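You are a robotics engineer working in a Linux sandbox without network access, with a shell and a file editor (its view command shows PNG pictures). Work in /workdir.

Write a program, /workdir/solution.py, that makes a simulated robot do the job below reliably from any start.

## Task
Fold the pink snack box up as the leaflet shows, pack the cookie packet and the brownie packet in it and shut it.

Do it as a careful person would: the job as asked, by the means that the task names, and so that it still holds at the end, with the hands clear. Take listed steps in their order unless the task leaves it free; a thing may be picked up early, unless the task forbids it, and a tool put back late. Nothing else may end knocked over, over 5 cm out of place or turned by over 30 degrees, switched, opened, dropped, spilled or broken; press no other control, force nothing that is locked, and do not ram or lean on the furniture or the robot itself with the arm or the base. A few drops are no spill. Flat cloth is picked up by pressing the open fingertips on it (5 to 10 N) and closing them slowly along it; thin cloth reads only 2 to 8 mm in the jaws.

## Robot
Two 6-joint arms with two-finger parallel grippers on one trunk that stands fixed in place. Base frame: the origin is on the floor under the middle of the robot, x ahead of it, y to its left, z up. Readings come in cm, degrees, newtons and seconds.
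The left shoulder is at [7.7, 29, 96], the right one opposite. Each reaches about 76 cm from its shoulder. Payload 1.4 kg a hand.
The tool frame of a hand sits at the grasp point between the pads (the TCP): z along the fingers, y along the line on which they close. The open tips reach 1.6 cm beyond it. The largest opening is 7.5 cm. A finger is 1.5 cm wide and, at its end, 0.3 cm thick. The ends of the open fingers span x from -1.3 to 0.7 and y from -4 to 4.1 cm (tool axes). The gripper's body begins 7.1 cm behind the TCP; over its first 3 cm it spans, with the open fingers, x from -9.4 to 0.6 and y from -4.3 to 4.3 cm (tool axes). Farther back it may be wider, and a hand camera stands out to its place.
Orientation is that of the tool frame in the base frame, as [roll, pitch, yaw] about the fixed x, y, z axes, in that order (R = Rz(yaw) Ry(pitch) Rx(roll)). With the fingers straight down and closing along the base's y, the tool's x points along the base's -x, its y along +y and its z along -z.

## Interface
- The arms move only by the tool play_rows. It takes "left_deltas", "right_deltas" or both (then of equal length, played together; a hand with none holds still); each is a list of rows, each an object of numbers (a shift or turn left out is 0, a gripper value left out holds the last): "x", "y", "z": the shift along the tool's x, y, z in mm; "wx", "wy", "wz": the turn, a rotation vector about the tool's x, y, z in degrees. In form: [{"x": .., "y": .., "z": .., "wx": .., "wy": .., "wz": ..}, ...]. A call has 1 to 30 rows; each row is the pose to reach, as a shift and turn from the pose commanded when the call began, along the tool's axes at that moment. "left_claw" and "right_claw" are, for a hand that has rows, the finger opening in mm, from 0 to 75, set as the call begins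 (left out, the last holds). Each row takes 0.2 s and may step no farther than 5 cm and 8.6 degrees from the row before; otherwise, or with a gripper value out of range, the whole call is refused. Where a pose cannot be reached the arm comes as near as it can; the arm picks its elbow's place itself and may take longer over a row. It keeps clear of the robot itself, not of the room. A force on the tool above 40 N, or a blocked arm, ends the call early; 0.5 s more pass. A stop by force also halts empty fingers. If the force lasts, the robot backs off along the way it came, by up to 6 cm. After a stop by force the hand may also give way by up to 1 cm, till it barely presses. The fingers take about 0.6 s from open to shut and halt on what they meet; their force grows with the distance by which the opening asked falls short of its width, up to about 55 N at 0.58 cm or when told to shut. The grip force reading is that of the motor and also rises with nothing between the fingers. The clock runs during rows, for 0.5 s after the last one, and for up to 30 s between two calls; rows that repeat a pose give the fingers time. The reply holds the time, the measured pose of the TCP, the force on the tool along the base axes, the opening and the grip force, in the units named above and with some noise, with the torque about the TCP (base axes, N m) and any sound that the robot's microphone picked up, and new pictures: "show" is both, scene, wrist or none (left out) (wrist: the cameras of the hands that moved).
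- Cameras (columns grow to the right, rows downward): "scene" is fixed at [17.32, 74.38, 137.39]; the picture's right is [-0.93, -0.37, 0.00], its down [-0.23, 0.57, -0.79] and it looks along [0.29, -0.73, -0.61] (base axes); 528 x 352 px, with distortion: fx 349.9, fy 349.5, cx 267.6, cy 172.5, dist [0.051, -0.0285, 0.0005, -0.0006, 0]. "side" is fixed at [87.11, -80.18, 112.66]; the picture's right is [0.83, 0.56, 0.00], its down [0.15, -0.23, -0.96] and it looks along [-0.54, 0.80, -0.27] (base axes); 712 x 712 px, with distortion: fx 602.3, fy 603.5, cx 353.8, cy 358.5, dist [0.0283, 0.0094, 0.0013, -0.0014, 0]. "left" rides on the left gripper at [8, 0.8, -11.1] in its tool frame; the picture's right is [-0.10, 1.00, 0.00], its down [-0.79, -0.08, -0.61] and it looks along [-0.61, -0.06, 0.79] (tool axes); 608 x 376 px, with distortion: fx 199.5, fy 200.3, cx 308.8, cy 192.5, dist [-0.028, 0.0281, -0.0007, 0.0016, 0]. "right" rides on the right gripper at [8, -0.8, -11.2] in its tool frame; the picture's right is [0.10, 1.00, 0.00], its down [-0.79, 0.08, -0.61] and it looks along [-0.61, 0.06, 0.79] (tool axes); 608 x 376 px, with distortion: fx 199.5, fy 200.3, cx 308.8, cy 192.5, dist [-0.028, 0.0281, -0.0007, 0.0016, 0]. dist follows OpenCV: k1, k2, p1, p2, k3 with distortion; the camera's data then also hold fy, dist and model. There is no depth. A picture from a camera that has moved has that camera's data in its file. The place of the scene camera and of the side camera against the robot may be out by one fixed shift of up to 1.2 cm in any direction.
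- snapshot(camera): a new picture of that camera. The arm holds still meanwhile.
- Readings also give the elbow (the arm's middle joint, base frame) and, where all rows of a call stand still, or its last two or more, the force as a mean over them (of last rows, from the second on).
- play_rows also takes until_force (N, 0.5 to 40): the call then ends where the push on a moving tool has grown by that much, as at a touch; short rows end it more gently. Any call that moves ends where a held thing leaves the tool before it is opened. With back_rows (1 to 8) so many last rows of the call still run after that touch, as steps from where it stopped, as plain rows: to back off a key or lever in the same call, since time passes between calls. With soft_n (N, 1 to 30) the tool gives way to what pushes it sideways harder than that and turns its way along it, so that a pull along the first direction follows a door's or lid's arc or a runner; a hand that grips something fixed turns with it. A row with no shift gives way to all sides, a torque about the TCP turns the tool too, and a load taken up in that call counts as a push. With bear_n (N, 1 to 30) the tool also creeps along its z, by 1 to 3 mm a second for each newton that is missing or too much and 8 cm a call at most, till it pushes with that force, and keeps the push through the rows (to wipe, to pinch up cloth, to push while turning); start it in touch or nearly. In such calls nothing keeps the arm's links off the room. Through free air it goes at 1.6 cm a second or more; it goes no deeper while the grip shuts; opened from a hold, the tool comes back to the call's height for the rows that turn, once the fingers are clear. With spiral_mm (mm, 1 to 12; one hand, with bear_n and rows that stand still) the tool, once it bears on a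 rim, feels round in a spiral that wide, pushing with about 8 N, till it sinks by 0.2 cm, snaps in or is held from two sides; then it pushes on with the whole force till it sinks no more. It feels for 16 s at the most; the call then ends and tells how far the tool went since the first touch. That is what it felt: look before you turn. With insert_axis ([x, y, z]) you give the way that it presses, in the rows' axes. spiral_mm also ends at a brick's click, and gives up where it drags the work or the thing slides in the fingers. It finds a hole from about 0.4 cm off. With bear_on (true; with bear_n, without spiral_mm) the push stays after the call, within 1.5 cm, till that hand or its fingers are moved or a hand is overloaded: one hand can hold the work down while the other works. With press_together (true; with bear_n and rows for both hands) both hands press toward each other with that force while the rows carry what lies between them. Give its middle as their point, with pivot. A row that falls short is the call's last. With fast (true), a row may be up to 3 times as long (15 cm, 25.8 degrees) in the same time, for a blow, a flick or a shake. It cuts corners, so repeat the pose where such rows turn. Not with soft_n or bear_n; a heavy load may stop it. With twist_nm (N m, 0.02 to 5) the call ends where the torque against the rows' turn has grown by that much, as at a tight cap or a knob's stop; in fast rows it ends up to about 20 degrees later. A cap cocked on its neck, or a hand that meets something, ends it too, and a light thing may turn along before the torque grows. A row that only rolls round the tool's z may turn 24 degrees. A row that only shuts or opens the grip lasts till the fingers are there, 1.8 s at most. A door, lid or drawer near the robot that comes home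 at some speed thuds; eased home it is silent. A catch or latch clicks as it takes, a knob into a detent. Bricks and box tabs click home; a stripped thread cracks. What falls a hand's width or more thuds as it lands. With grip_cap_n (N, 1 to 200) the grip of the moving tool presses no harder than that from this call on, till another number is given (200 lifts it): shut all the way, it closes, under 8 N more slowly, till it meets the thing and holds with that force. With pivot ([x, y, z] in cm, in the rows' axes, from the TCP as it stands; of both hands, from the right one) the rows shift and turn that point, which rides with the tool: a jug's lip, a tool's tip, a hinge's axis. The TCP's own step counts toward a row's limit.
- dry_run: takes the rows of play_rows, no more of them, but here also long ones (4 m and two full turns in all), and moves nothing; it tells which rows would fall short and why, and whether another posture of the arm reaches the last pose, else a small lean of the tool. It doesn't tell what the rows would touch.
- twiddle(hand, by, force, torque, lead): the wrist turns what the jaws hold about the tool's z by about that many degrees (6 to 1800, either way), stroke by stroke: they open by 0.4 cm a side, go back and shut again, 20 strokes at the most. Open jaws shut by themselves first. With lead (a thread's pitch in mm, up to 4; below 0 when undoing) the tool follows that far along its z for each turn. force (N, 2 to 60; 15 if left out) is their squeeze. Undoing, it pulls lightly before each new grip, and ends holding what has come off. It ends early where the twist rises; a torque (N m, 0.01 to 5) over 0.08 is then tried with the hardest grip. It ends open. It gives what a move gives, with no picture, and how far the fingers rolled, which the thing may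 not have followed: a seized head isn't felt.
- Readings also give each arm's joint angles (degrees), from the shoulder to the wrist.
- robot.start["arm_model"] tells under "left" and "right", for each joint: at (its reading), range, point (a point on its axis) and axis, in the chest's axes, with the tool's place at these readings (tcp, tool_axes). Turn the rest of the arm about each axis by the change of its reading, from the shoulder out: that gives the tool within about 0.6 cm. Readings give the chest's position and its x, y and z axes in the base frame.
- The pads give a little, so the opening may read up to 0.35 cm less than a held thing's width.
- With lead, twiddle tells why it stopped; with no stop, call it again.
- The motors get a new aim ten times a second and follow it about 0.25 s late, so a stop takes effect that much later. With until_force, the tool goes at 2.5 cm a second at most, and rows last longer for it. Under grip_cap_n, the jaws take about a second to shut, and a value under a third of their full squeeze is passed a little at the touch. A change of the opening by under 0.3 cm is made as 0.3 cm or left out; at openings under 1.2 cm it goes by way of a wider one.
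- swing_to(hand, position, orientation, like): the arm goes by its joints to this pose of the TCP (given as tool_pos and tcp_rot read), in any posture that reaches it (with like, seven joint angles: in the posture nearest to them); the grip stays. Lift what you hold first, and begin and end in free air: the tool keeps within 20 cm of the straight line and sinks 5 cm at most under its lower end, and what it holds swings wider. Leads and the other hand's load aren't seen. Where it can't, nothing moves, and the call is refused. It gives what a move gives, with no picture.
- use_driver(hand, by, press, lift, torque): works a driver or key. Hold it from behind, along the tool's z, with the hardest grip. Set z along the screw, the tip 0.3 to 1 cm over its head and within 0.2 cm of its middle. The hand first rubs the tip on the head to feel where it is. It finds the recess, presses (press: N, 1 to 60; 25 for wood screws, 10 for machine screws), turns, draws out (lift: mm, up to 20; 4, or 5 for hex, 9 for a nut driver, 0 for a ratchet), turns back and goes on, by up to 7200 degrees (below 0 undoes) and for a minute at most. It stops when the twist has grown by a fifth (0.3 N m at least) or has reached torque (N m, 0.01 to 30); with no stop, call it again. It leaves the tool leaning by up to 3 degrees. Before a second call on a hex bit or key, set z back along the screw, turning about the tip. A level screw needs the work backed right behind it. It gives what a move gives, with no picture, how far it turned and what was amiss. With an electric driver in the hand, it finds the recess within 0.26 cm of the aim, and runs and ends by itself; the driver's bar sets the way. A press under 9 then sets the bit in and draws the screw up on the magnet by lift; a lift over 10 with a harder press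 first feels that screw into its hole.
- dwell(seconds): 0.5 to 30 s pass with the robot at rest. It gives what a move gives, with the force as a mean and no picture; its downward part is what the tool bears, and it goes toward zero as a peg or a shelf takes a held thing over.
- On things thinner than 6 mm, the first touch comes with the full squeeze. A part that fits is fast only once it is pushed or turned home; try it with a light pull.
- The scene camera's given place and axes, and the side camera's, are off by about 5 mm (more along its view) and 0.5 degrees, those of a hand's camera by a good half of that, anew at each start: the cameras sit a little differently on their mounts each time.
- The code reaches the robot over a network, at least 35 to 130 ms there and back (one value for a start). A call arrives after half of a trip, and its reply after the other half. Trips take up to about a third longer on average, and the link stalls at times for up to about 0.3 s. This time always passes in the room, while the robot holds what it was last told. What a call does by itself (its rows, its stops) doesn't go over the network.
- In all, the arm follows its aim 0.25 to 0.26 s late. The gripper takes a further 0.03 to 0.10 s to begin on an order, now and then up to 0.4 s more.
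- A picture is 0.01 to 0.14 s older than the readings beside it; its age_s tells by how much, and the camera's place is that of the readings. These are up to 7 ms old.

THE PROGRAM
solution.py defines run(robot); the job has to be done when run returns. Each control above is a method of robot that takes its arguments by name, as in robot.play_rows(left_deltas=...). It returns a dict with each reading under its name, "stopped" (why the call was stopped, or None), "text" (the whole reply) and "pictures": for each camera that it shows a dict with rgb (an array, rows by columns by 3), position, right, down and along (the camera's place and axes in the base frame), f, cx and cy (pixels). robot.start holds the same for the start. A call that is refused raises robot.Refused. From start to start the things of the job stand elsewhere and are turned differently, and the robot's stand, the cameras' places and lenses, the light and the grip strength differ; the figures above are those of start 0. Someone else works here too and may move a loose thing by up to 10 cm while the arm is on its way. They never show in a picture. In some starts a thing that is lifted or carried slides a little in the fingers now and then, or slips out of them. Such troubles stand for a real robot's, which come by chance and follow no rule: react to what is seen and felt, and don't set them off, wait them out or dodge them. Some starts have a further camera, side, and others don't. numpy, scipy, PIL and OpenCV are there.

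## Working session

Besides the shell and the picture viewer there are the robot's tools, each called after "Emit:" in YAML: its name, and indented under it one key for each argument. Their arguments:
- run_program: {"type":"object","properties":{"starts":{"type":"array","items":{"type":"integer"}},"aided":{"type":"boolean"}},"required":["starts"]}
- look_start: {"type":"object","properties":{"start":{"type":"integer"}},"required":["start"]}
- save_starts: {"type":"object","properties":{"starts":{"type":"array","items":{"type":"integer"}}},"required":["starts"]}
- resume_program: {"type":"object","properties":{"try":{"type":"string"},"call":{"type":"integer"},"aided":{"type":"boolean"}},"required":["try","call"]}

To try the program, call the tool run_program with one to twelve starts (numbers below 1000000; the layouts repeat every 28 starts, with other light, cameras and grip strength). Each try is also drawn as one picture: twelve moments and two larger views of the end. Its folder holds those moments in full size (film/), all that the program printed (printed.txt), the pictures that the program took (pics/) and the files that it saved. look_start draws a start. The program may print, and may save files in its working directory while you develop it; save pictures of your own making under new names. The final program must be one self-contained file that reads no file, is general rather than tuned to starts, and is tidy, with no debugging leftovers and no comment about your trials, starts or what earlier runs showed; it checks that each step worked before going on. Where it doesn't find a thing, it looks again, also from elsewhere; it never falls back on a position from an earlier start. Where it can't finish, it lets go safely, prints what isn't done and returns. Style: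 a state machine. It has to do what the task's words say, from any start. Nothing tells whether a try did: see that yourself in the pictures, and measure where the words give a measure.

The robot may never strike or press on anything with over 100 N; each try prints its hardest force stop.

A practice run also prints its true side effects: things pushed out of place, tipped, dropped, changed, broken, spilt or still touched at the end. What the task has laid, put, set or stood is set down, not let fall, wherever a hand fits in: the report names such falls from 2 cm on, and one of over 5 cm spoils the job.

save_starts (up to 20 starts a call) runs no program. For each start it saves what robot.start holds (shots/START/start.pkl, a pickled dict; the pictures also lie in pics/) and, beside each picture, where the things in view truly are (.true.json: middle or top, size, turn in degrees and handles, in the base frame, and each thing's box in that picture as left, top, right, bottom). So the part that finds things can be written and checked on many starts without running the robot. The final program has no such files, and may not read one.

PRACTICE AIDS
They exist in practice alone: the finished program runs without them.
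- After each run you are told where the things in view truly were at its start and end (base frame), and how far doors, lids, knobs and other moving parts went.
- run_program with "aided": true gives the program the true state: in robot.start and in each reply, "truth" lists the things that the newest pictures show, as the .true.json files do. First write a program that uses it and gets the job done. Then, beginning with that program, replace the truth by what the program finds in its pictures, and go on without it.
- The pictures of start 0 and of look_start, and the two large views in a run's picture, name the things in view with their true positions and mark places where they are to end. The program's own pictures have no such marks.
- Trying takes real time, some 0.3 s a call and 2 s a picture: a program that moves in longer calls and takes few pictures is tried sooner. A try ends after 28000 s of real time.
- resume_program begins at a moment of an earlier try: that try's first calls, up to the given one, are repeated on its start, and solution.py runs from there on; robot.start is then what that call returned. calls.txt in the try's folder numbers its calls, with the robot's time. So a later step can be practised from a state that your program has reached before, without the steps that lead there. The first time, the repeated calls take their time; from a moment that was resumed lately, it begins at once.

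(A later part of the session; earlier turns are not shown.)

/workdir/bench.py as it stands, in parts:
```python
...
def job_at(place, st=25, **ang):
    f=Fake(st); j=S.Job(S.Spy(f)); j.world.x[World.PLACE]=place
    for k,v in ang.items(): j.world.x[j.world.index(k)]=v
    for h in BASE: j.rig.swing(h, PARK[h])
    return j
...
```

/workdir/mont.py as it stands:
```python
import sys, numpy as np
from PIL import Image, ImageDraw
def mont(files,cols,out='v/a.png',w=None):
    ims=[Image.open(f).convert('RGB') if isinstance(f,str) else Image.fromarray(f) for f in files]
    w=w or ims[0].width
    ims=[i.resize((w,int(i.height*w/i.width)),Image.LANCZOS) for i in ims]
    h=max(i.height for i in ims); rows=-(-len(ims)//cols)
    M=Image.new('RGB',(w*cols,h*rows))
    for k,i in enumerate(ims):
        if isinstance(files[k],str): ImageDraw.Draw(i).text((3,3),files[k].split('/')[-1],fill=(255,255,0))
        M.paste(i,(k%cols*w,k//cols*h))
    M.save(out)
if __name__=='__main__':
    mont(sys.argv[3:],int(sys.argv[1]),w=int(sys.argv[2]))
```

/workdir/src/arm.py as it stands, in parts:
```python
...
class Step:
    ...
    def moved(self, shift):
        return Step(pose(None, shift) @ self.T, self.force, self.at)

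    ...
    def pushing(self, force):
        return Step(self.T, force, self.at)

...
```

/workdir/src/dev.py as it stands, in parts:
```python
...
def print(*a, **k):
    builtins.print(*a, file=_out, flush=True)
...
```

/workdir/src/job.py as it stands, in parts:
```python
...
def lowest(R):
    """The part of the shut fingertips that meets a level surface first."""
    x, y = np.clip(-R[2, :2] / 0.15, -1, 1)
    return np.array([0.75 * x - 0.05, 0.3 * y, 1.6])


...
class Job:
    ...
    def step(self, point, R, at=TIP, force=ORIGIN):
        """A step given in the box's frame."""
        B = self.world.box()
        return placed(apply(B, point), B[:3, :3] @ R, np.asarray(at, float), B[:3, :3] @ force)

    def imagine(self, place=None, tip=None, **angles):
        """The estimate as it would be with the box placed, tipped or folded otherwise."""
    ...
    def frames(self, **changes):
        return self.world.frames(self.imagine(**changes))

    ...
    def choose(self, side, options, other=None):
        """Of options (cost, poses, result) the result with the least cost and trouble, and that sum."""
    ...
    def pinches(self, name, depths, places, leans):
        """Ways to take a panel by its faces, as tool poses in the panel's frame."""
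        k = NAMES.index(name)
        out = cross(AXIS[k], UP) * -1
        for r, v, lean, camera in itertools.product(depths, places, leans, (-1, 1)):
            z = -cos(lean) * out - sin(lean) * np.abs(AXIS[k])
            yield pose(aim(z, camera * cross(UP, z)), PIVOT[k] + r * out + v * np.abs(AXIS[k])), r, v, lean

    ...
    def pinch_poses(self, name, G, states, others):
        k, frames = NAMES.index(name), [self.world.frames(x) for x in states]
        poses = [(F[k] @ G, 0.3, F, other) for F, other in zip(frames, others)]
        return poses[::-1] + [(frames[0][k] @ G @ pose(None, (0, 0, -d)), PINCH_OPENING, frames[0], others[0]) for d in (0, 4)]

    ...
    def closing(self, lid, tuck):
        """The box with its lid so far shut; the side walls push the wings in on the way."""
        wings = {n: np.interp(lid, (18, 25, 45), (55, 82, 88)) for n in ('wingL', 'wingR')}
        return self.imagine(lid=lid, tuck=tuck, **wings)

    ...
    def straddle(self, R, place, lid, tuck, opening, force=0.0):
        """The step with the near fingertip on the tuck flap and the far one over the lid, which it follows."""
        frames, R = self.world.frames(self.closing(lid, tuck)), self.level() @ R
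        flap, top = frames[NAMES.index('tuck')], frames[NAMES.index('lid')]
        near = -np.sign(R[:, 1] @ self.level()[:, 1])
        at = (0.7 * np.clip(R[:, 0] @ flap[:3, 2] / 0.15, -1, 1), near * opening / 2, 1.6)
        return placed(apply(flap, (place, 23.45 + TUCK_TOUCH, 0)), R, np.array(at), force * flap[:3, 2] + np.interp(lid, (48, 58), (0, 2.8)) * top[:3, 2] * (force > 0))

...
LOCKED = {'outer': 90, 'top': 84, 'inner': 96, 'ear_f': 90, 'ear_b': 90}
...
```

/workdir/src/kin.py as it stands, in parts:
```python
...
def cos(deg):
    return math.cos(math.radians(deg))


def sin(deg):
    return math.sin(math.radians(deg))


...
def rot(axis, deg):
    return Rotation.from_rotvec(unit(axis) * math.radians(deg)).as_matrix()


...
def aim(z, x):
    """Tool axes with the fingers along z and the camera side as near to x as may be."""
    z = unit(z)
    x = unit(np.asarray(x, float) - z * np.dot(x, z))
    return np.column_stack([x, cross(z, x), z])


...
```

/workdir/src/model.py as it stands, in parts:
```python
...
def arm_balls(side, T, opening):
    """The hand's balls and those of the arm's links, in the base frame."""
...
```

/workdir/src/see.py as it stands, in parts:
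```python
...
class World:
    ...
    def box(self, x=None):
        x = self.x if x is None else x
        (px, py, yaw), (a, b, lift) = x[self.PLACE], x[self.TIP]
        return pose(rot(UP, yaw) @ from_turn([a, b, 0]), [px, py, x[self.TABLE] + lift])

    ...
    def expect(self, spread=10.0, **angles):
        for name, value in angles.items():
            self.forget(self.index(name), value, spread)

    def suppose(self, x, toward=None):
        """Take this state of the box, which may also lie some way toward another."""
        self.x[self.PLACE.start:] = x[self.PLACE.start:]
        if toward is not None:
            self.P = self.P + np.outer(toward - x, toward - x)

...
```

Emit:
resume_program:
  try: "027_start25"
  call: 258
  aided: true

```text
start 25: the program ran to its end; ended at 693 s after 41 calls; force stops 0; side effects: none; picture: runs/031_start25/film.png
truly, at the start (base frame, cm): pink snack box middle [45.2, 7.1, 76.1], turned -106.0 degrees; cookie packet middle [60.1, -20.4, 77.6], turned -130.0 degrees; pink snack box inside top [45.6, 7.0, 76.3], turned -106.0 degrees; brownie packet middle [54.5, -27.2, 77.6], turned -130.0 degrees; pink snack box front wall middle [36.8, 9.5, 76.1], turned to 0.0 degrees (shut 90.0, open 0.0); pink snack box right front ear middle [33.8, -1.3, 76.1], turned to -0.0 degrees (shut 90.0, open 0.0); pink snack box left front ear middle [39.9, 20.3, 76.1], turned to -0.0 degrees (shut 90.0, open 0.0); pink snack box right outer wall middle [42.1, -3.9, 76.1], turned to 0.0 degrees (shut 90.0, open 0.0); pink snack box right wall top middle [41.2, -6.8, 76.1], turned to 0.0 degrees (shut 90.0, open 0.0); pink snack box left outer wall middle [48.3, 18.2, 76.1], turned to 0.0 degrees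 (shut 90.0, open 0.0); pink snack box right inner wall middle [40.4, -9.6, 76.1], turned to 0.0 degrees (shut 90.0, open 0.0); pink snack box left wall top middle [49.2, 21.1, 76.1], turned to 0.0 degrees (shut 90.0, open 0.0); pink snack box back wall middle [53.7, 4.7, 76.1], turned to -0.0 degrees (shut 90.0, open 0.0); pink snack box left inner wall middle [50.0, 23.9, 76.1], turned to 0.0 degrees (shut 90.0, open 0.0); pink snack box right back ear middle [50.5, -6.0, 76.1], turned to 0.0 degrees (shut 90.0, open 0.0); pink snack box left back ear middle [56.6, 15.5, 76.1], turned to 0.0 degrees (shut 90.0, open 0.0)
truly, at the end (base frame, cm): pink snack box middle [53.2, 2.7, 76.1], turned -40.0 degrees; cookie packet middle [53.1, 2.7, 77.3], turned -40.0 degrees; brownie packet middle [49.2, 6.3, 77.3], turned -40.0 degrees; pink snack box left front ear middle [44.5, 5.6, 78.7], turned to 89.5 degrees (shut 90.0, open 0.0); pink snack box left lid wing middle [48.5, 11.5, 87.3], turned to 36.8 degrees (shut 90.0, open 0.0); pink snack box left wall top middle [46.7, 8.3, 81.5], turned to 89.5 degrees (shut 90.0, open 0.0); pink snack box front wall middle [49.2, -2.0, 78.8], turned to 89.5 degrees (shut 90.0, open 0.0); pink snack box left outer wall middle [46.5, 8.5, 78.8], turned to 89.5 degrees (shut 90.0, open 0.0); pink snack box tuck flap middle [54.1, 3.8, 93.9], turned to 59.5 degrees (shut 90.0, open 0.0); pink snack box lid middle [56.3, 6.4, 87.3], turned to 11.3 degrees (shut 90.0, open 0.0); pink snack box right front ear middle [57.4, -5.4, 78.7], turned to 89.5 degrees (shut 90.0, open 0.0); pink snack box right wall top middle [59.7, -2.8, 81.5], turned to 83.6 degrees (shut 90.0, open 0.0); pink snack box back wall middle [57.2, 7.4,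 78.8], turned to 90.8 degrees (shut 90.0, open 0.0); pink snack box right inner wall middle [59.4, -2.6, 78.9], turned to 95.5 degrees (shut 90.0, open 0.0); pink snack box right outer wall middle [59.9, -3.0, 78.8], turned to 89.5 degrees (shut 90.0, open 0.0); pink snack box right lid wing middle [62.0, -0.5, 87.2], turned to 54.4 degrees (shut 90.0, open 0.0)
truly, parts that move: pink snack box front wall turns from 90 (shut) to 0 (open) degrees: 0 at the start, 0 to 89.5 on the way, 89.5 at the end; pink snack box right front ear turns from 90 (shut) to 0 (open) degrees: -0 at the start, -0 to 89.5 on the way, 89.5 at the end; pink snack box left front ear turns from 90 (shut) to 0 (open) degrees: -0 at the start, -0 to 89.5 on the way, 89.5 at the end; pink snack box right outer wall turns from 90 (shut) to 0 (open) degrees: 0 at the start, 0 to 89.5 on the way, 89.5 at the end; pink snack box right wall top turns from 90 (shut) to 0 (open) degrees: 0 at the start, 0 to 83.7 on the way, 83.6 at the end; pink snack box left outer wall turns from 90 (shut) to 0 (open) degrees: 0 at the start, 0 to 89.5 on the way, 89.5 at the end; pink snack box right inner wall turns from 90 (shut) to 0 (open) degrees: 0 at the start, 0 to 95.5 on the way, 95.5 at the end; pink snack box left wall top turns from 90 (shut) to 0 (open) degrees: 0 at the start, 0 to 89.5 on the way, 89.5 at the end
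```

```bash
cd /workdir; cat runs/031_start25/out.txt; r=runs/031_start25; python3 mont.py 3 500 $r/o*.jpg
```

```text
resume /workdir/runs/027_start25/ck_258_take_snack.key 0.11
 plan take_wing l cost 2.6 worst 0/7 2.3 strain 0.0 ball 18 gap -0.5 tuck [-43  31 153 -81 135 -13]
wing [[  0.59  -0.81   0.  ]
 [-11.39  20.6    0.13]] [-0.81 -0.59  0.  ] 46
261 look  l 0.80 n92 d 0.8,-0.1,-0.8  
265 round l -11.3,6.6,14.8 F 0,-0,-0 w 2.48 F=89 B=89 tuck=-1 tR=84 iR=96 wR=1 efL=90 oL=90 tL=84 iL=95 co=44.1,1.2,77.3,-87 br=44.4,8.5,77.3,-90 box=43.4,4.8,-90
266 shut l -11.3,6.4,14.8 F 0,0,-1 w 0.21 lid=1 wL=1 co=44.2,1.2,77.4,-87,t1 br=44.4,8.6,77.4,-90,t1 box=43.4,4.8,-90,t1,z76.3
267 look  l 0.83 n101 d 0.8,-0.2,-1.0  
tuck [[-0.59 -0.81  0.  ]
 [ 0.   27.25  0.13]] 10 -15
268 carried l -11.7,4.2,14.8 F 1,2,-1 w 0.21 B=90 lid=6 co=43.6,1.5,77.3,-86 br=43.8,8.8,77.3,-90 box=42.9,5.1,-90
270 look  r 0.94 n59 d 0.6,-0.3,-0.5 lid=10/7 
272 round r -0.0,4.0,21.3 F 0,-1,-0 w 2.6 B=91 lid=7 wL=2 co=43.8,1.3,77.4,-88 br=44.1,8.7,77.4,-91 box=43.1,4.9,-91
273 shut r -0.0,4.0,21.2 F 0,-1,-0 w 0.2 tuck=1 co=43.9,1.4,77.4,-88 br=44.3,8.7,77.4,-91 box=43.3,5.0,-91
274 look  r 0.81 n58 d 0.4,-0.0,-0.9 lid=10/7 
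275 carried l -9.0,5.9,15.4 F -1,-1,1 w 0.21 B=90 lid=-6 tuck=107 oR=90 wL=63 co=43.5,1.1,78.3,-88,t10 br=43.9,8.4,78.2,-91,t10 box=42.7,4.7,-91,t10,z77.2
275 carried r 0.5,5.9,16.8 F 1,-3,1 w 0.2 
277 carried l -10.5,3.4,14.7 F 1,1,-1 w 0.21 lid=3 tuck=64 wL=38 co=43.9,1.3,77.4,-87 br=44.2,8.6,77.4,-91 box=43.2,4.9,-91
277 carried r 0.2,2.0,19.3 F 0,0,-1 w 0.2 
281 look  r 0.81 n153 d 0.8,-0.2,-1.1 lid=6/3 
== 282 t631 -> fold_wings F=90 lid=3 tuck=60 efR=90 oR=90 tR=84 iR=96 wR=1 oL=90 tL=84 iL=95 wL=37 co=43.9,1.2,77.4,-88 br=44.3,8.5,77.4,-91 box=43.3,4.9,-91
 plan take_wing r cost 2.4 worst 2/7 1.0 strain 0.0 ball 43 gap -0.1 tuck [ 46  24 109   1  47  35]
wing [[-0.81 -0.59  0.  ]
 [11.39 20.6   0.13]] [ 0.59 -0.81  0.  ] 34
284 look  r 0.70 n90 d 0.6,-0.2,-0.8 lid=6/3 
287 round r 11.4,5.4,14.4 F 0,-0,0 w 2.5 ebL=90 co=43.9,1.2,77.4,-87 br=44.2,8.6,77.4,-91 box=43.2,4.9,-91
288 shut r 11.4,5.3,14.4 F 0,0,0 w 0.21 lid=4 wR=3 co=43.8,1.3,77.4,-88 br=44.3,8.6,77.4,-91 box=43.2,5.0,-92
289 look  r 0.59 n112 d 0.6,-0.2,-0.3 lid=6/4 wR=-3/3 
290 carried l -8.5,1.9,14.8 F -2,0,-0 w 0.8 lid=0 tuck=57 wR=93 wL=73 co=43.6,1.2,77.4,-87 br=43.9,8.6,77.4,-91 box=43.0,5.0,-91
290 carried r 7.3,2.0,14.6 F 2,-2,2 w 0.38 
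291 carried l -8.5,-1.6,12.4 F -1,5,-2 w 0.76 lid=26 wR=95 oL=89 tL=89 iL=90 co=43.5,1.1,77.4,-88,t1 br=44.0,8.4,77.5,-92,t1 box=43.1,4.9,-92,t1,z76.2
291 carried r 7.4,-1.7,11.7 F -0,2,-0 w 0.26 
296 free l -8.4,-6.5,14.1 F -1,-5,3 w 2.51 B=91 lid=11 tuck=60 oL=90 tL=90 wL=37 co=53.1,2.7,77.3,-40 br=49.2,6.3,77.3,-40 box=53.2,2.7,-40
298 look  l 0.77 n105 d 0.6,-0.2,-1.3 wR=58 wL=42/37 
== 299 t692 -> None F=90 B=91 lid=11 tuck=60 efR=90 tR=84 efL=90 ebL=90 oL=90 tL=90 iL=90 wL=37 co=53.1,2.7,77.3,-40 br=49.2,6.3,77.3,-40 box=53.2,2.7,-40
```

View /workdir/v/a.png

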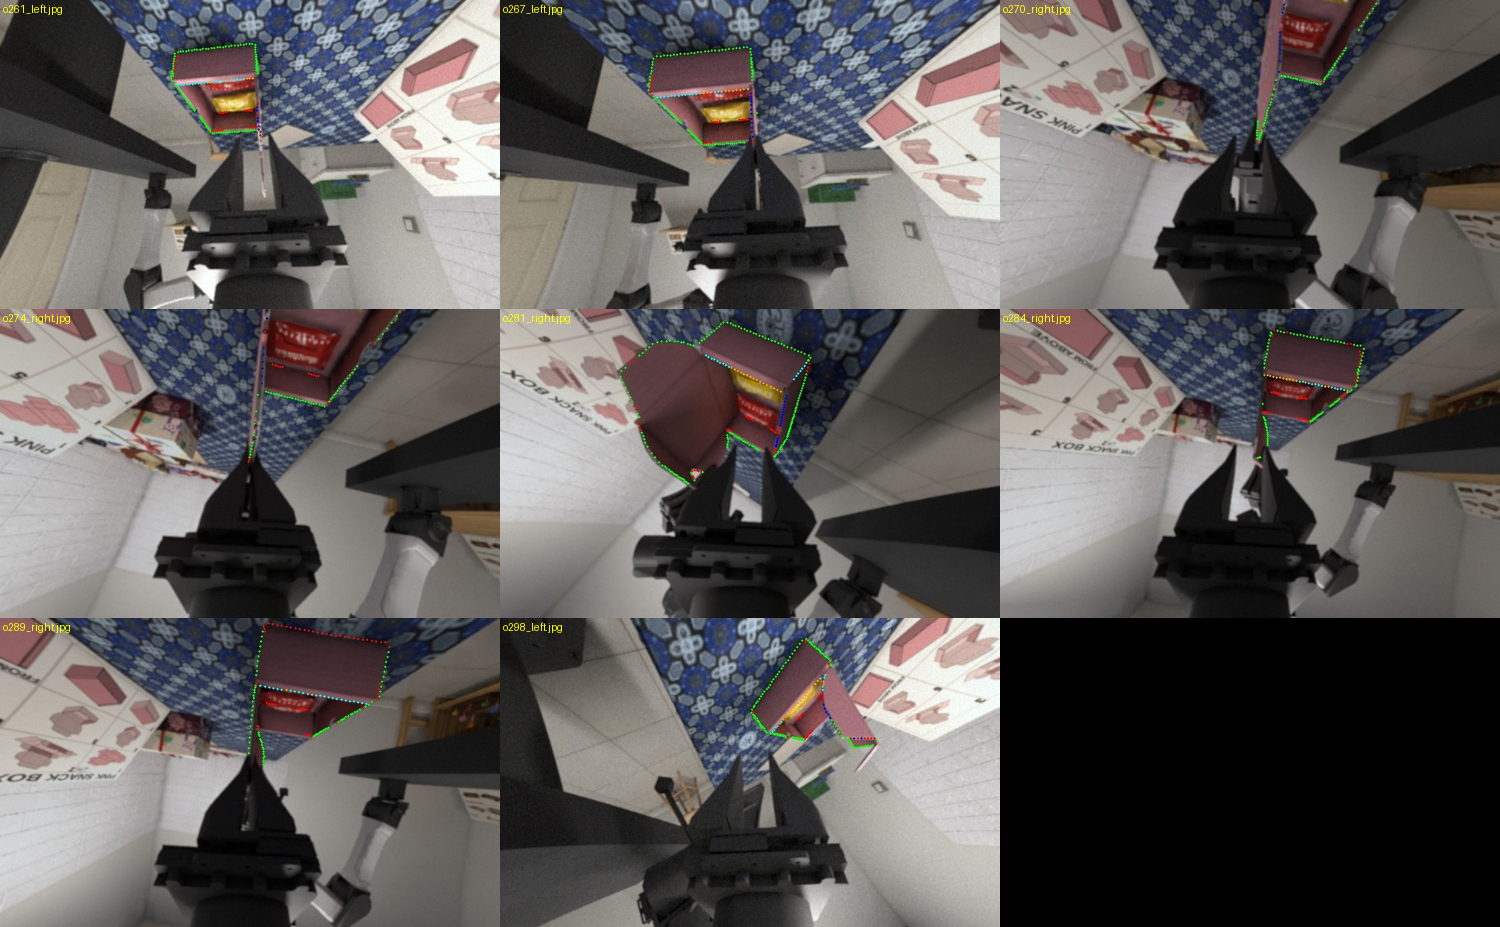

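```bash
cd /workdir
cat bench.py; cat > t15.py <<'E'
import itertools, numpy as np, solution as S
from bench import *
S.explain=lambda *a:None
for place in ((43,4,-90),(41,0,-90),(45,0,-90),(42,-3,-90),(42,3,-105),(42,3,-75)):
    j=job_at(place); W=j.world
    W.expect(0.2,front=89,back=89,**{n+s:a for n,a in S.LOCKED.items() for s in 'LR'}); j.rig.things=S.NO_BALLS
    print('==',place)
    for side in S.BASE:
        name='wing'+side[0].upper(); out=[]
        for last in (40,46,52,58):
            states=[W.x,j.imagine(**{name:50}),j.imagine(**{name:95})]+[j.imagine(lid=a,wingL=95,wingR=95) for a in (25,last)]
            opts=[(0,j.pinch_poses(name,G,states,[S.FAR_AWAY]*5),(v,lean,int(np.sign(G[1,0])))) for G,_,v,lean in j.pinches(name,(3.7,),(20.0,20.6),range(30,73,6))]
            r,c=j.choose(side,opts,S.FAR_AWAY); out.append(f'{last}:{r} {c:.1f}')
        print(side,*out)
    W.suppose(j.closing(44,0)); fr=[W.frames(j.closing(a,0)) for a in (44,60,85)]
    opts=[]
    for v,lean,tilt,cam in itertools.product((-2,0),(32,40,48),(-15,0,15,30),(-1,1)):
        R=S.rot((1,0,0),tilt)@S.aim((S.sin(lean),0,-S.cos(lean)),(0,cam,0)); st=j.step((-8.7,v,S.WALL+S.CARD),R,S.lowest(R))
        opts.append((lean/30+abs(tilt)/40,[(st.moved(0.2*S.UP).pushing(-14*S.UP),0,F) for F in fr],st))
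    st,c=j.choose('left',opts,S.FAR_AWAY); L=S.arm_balls('left',st.T,0); out=[]
    for last in (28,36,44):
        states=[j.closing(44+s*(last-44),s*103) for s in (0,0.35,0.7,1)]
        opts=[(0,j.pinch_poses('tuck',G,states,[L]*4),(r,v,lean,int(np.sign(G[1,0])))) for G,r,v,lean in j.pinches('tuck',(3.3,3.8),(3,5,6),range(40,91,10))]
        r,c2=j.choose('right',opts,L); out.append(f'{last}:{r} {c2:.1f}')
    print('ridge %.1f tuck'%c,*out)
E
python3 t15.py
```

```text
import sys, os
if len(sys.argv)<2: sys.argv.append('25')
from fake import *
from solution import *
def job_at(place, st=25, **ang):
    f=Fake(st); j=S.Job(S.Spy(f)); j.world.x[World.PLACE]=place
    for k,v in ang.items(): j.world.x[j.world.index(k)]=v
    for h in BASE: j.rig.swing(h, PARK[h])
    return j
def why(j, side, T, w, frames, other=FAR_AWAY):
    g=j.rig.gaps(side,T,w,frames,other); lack=np.maximum(ROOM-g,0); i=lack.argmax()
    b=arm_balls(side,T,w); pg=panel_gaps(frames,b)[:,i]
    return f"tr {j.rig.trouble(side,T,w,frames,other):.2f} slack {slack(side,T):.0f} ball {i} gap {g[i]:.1f} ({NAMES[pg.argmin()]} {pg.min():.1f}, z {b[i,2]-b[i,3]-76:.1f}) q {solve_arm(side,T)[0].round()}"
== (43, 4, -90)
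left 40:(20.6, 54, -1) 0.2 46:(20.6, 60, -1) 0.8 52:(20.6, 66, -1) 1.8 58:(20.6, 72, -1) 3.9
right 40:(20.6, 48, -1) 0.1 46:(20.6, 60, -1) 0.8 52:(20.6, 66, -1) 1.8 58:(20.6, 72, -1) 3.8
ridge 1.1 tuck 28:(3.3, 3, 80, 1) 18.4 36:(3.3, 3, 80, 1) 29.2 44:(3.8, 6, 90, 1) 36.2
== (41, 0, -90)
left 40:(20.6, 54, -1) 0.2 46:(20.6, 60, -1) 0.8 52:(20.6, 66, -1) 1.8 58:(20.6, 72, -1) 4.0
right 40:(20.6, 54, -1) 0.2 46:(20.6, 60, -1) 0.8 52:(20.6, 66, -1) 1.8 58:(20.6, 72, -1) 4.0
ridge 1.1 tuck 28:(3.3, 3, 90, -1) 25.4 36:(3.8, 6, 90, 1) 36.2 44:(3.8, 6, 90, 1) 36.2
== (45, 0, -90)
left 40:(20.6, 48, -1) 0.1 46:(20.6, 54, -1) 0.3 52:(20.6, 66, -1) 1.8 58:(20.0, 72, -1) 5.1
right 40:(20.6, 48, -1) 0.1 46:(20.6, 54, -1) 0.3 52:(20.6, 66, -1) 1.8 58:(20.0, 72, -1) 5.1
ridge 1.1 tuck 28:(3.8, 6, 90, -1) 22.0 36:(3.3, 3, 80, 1) 36.0 44:(3.8, 6, 90, 1) 36.2
== (42, -3, -90)
left 40:(20.6, 54, -1) 0.2 46:(20.6, 60, -1) 0.8 52:(20.6, 66, -1) 1.8 58:(20.6, 72, -1) 3.8
right 40:(20.6, 54, -1) 0.2 46:(20.6, 60, -1) 0.8 52:(20.6, 66, -1) 1.8 58:(20.6, 72, -1) 4.0
ridge 1.1 tuck 28:(3.3, 6, 90, -1) 24.6 36:(3.8, 6, 90, 1) 36.2 44:(3.8, 6, 90, 1) 36.2
== (42, 3, -105)
left 40:(20.0, 60, -1) 17.1 46:(20.0, 60, -1) 17.1 52:(20.0, 60, -1) 17.1 58:(20.0, 66, -1) 23.1
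right 40:(20.6, 48, -1) 0.1 46:(20.6, 54, -1) 0.3 52:(20.6, 66, -1) 1.8 58:(20.6, 72, -1) 3.8
ridge 1.1 tuck 28:(3.3, 3, 80, 1) 27.8 36:(3.8, 6, 90, 1) 36.2 44:(3.8, 6, 90, 1) 36.2
== (42, 3, -75)
left 40:(20.6, 48, -1) 0.1 46:(20.6, 60, -1) 0.8 52:(20.6, 66, -1) 1.8 58:(20.6, 72, -1) 3.8
right 40:(20.0, 54, -1) 18.3 46:(20.0, 54, -1) 18.3 52:(20.0, 60, -1) 20.3 58:(20.0, 66, -1) 30.4
ridge 1.1 tuck 28:(3.3, 3, 80, 1) 40.3 36:(3.3, 3, 80, 1) 66.9 44:(3.3, 3, 80, 1) 99.4
```

```bash
cd /workdir && wc -l src/*.py && cat mk.sh
```

```text
   354 src/arm.py
   143 src/dev.py
    25 src/dev0.py
     8 src/devv.py
  1072 src/job.py
   139 src/kin.py
   183 src/model.py
    67 src/rig0.py
   411 src/see.py
  2402 total
#!/bin/bash
# mk.sh [STOP_AT [RESUME_AS]] ; extra experiment file in $X
cat src/kin.py src/model.py src/see.py src/arm.py src/job.py src/devv.py src/dev.py $X > solution.py
[ -n "$1" ] && echo "STOP_AT = '$1'" >> solution.py
[ -n "$2" ] && echo "RESUME_AS = '$2'" >> solution.py
python3 -m py_compile solution.py
```

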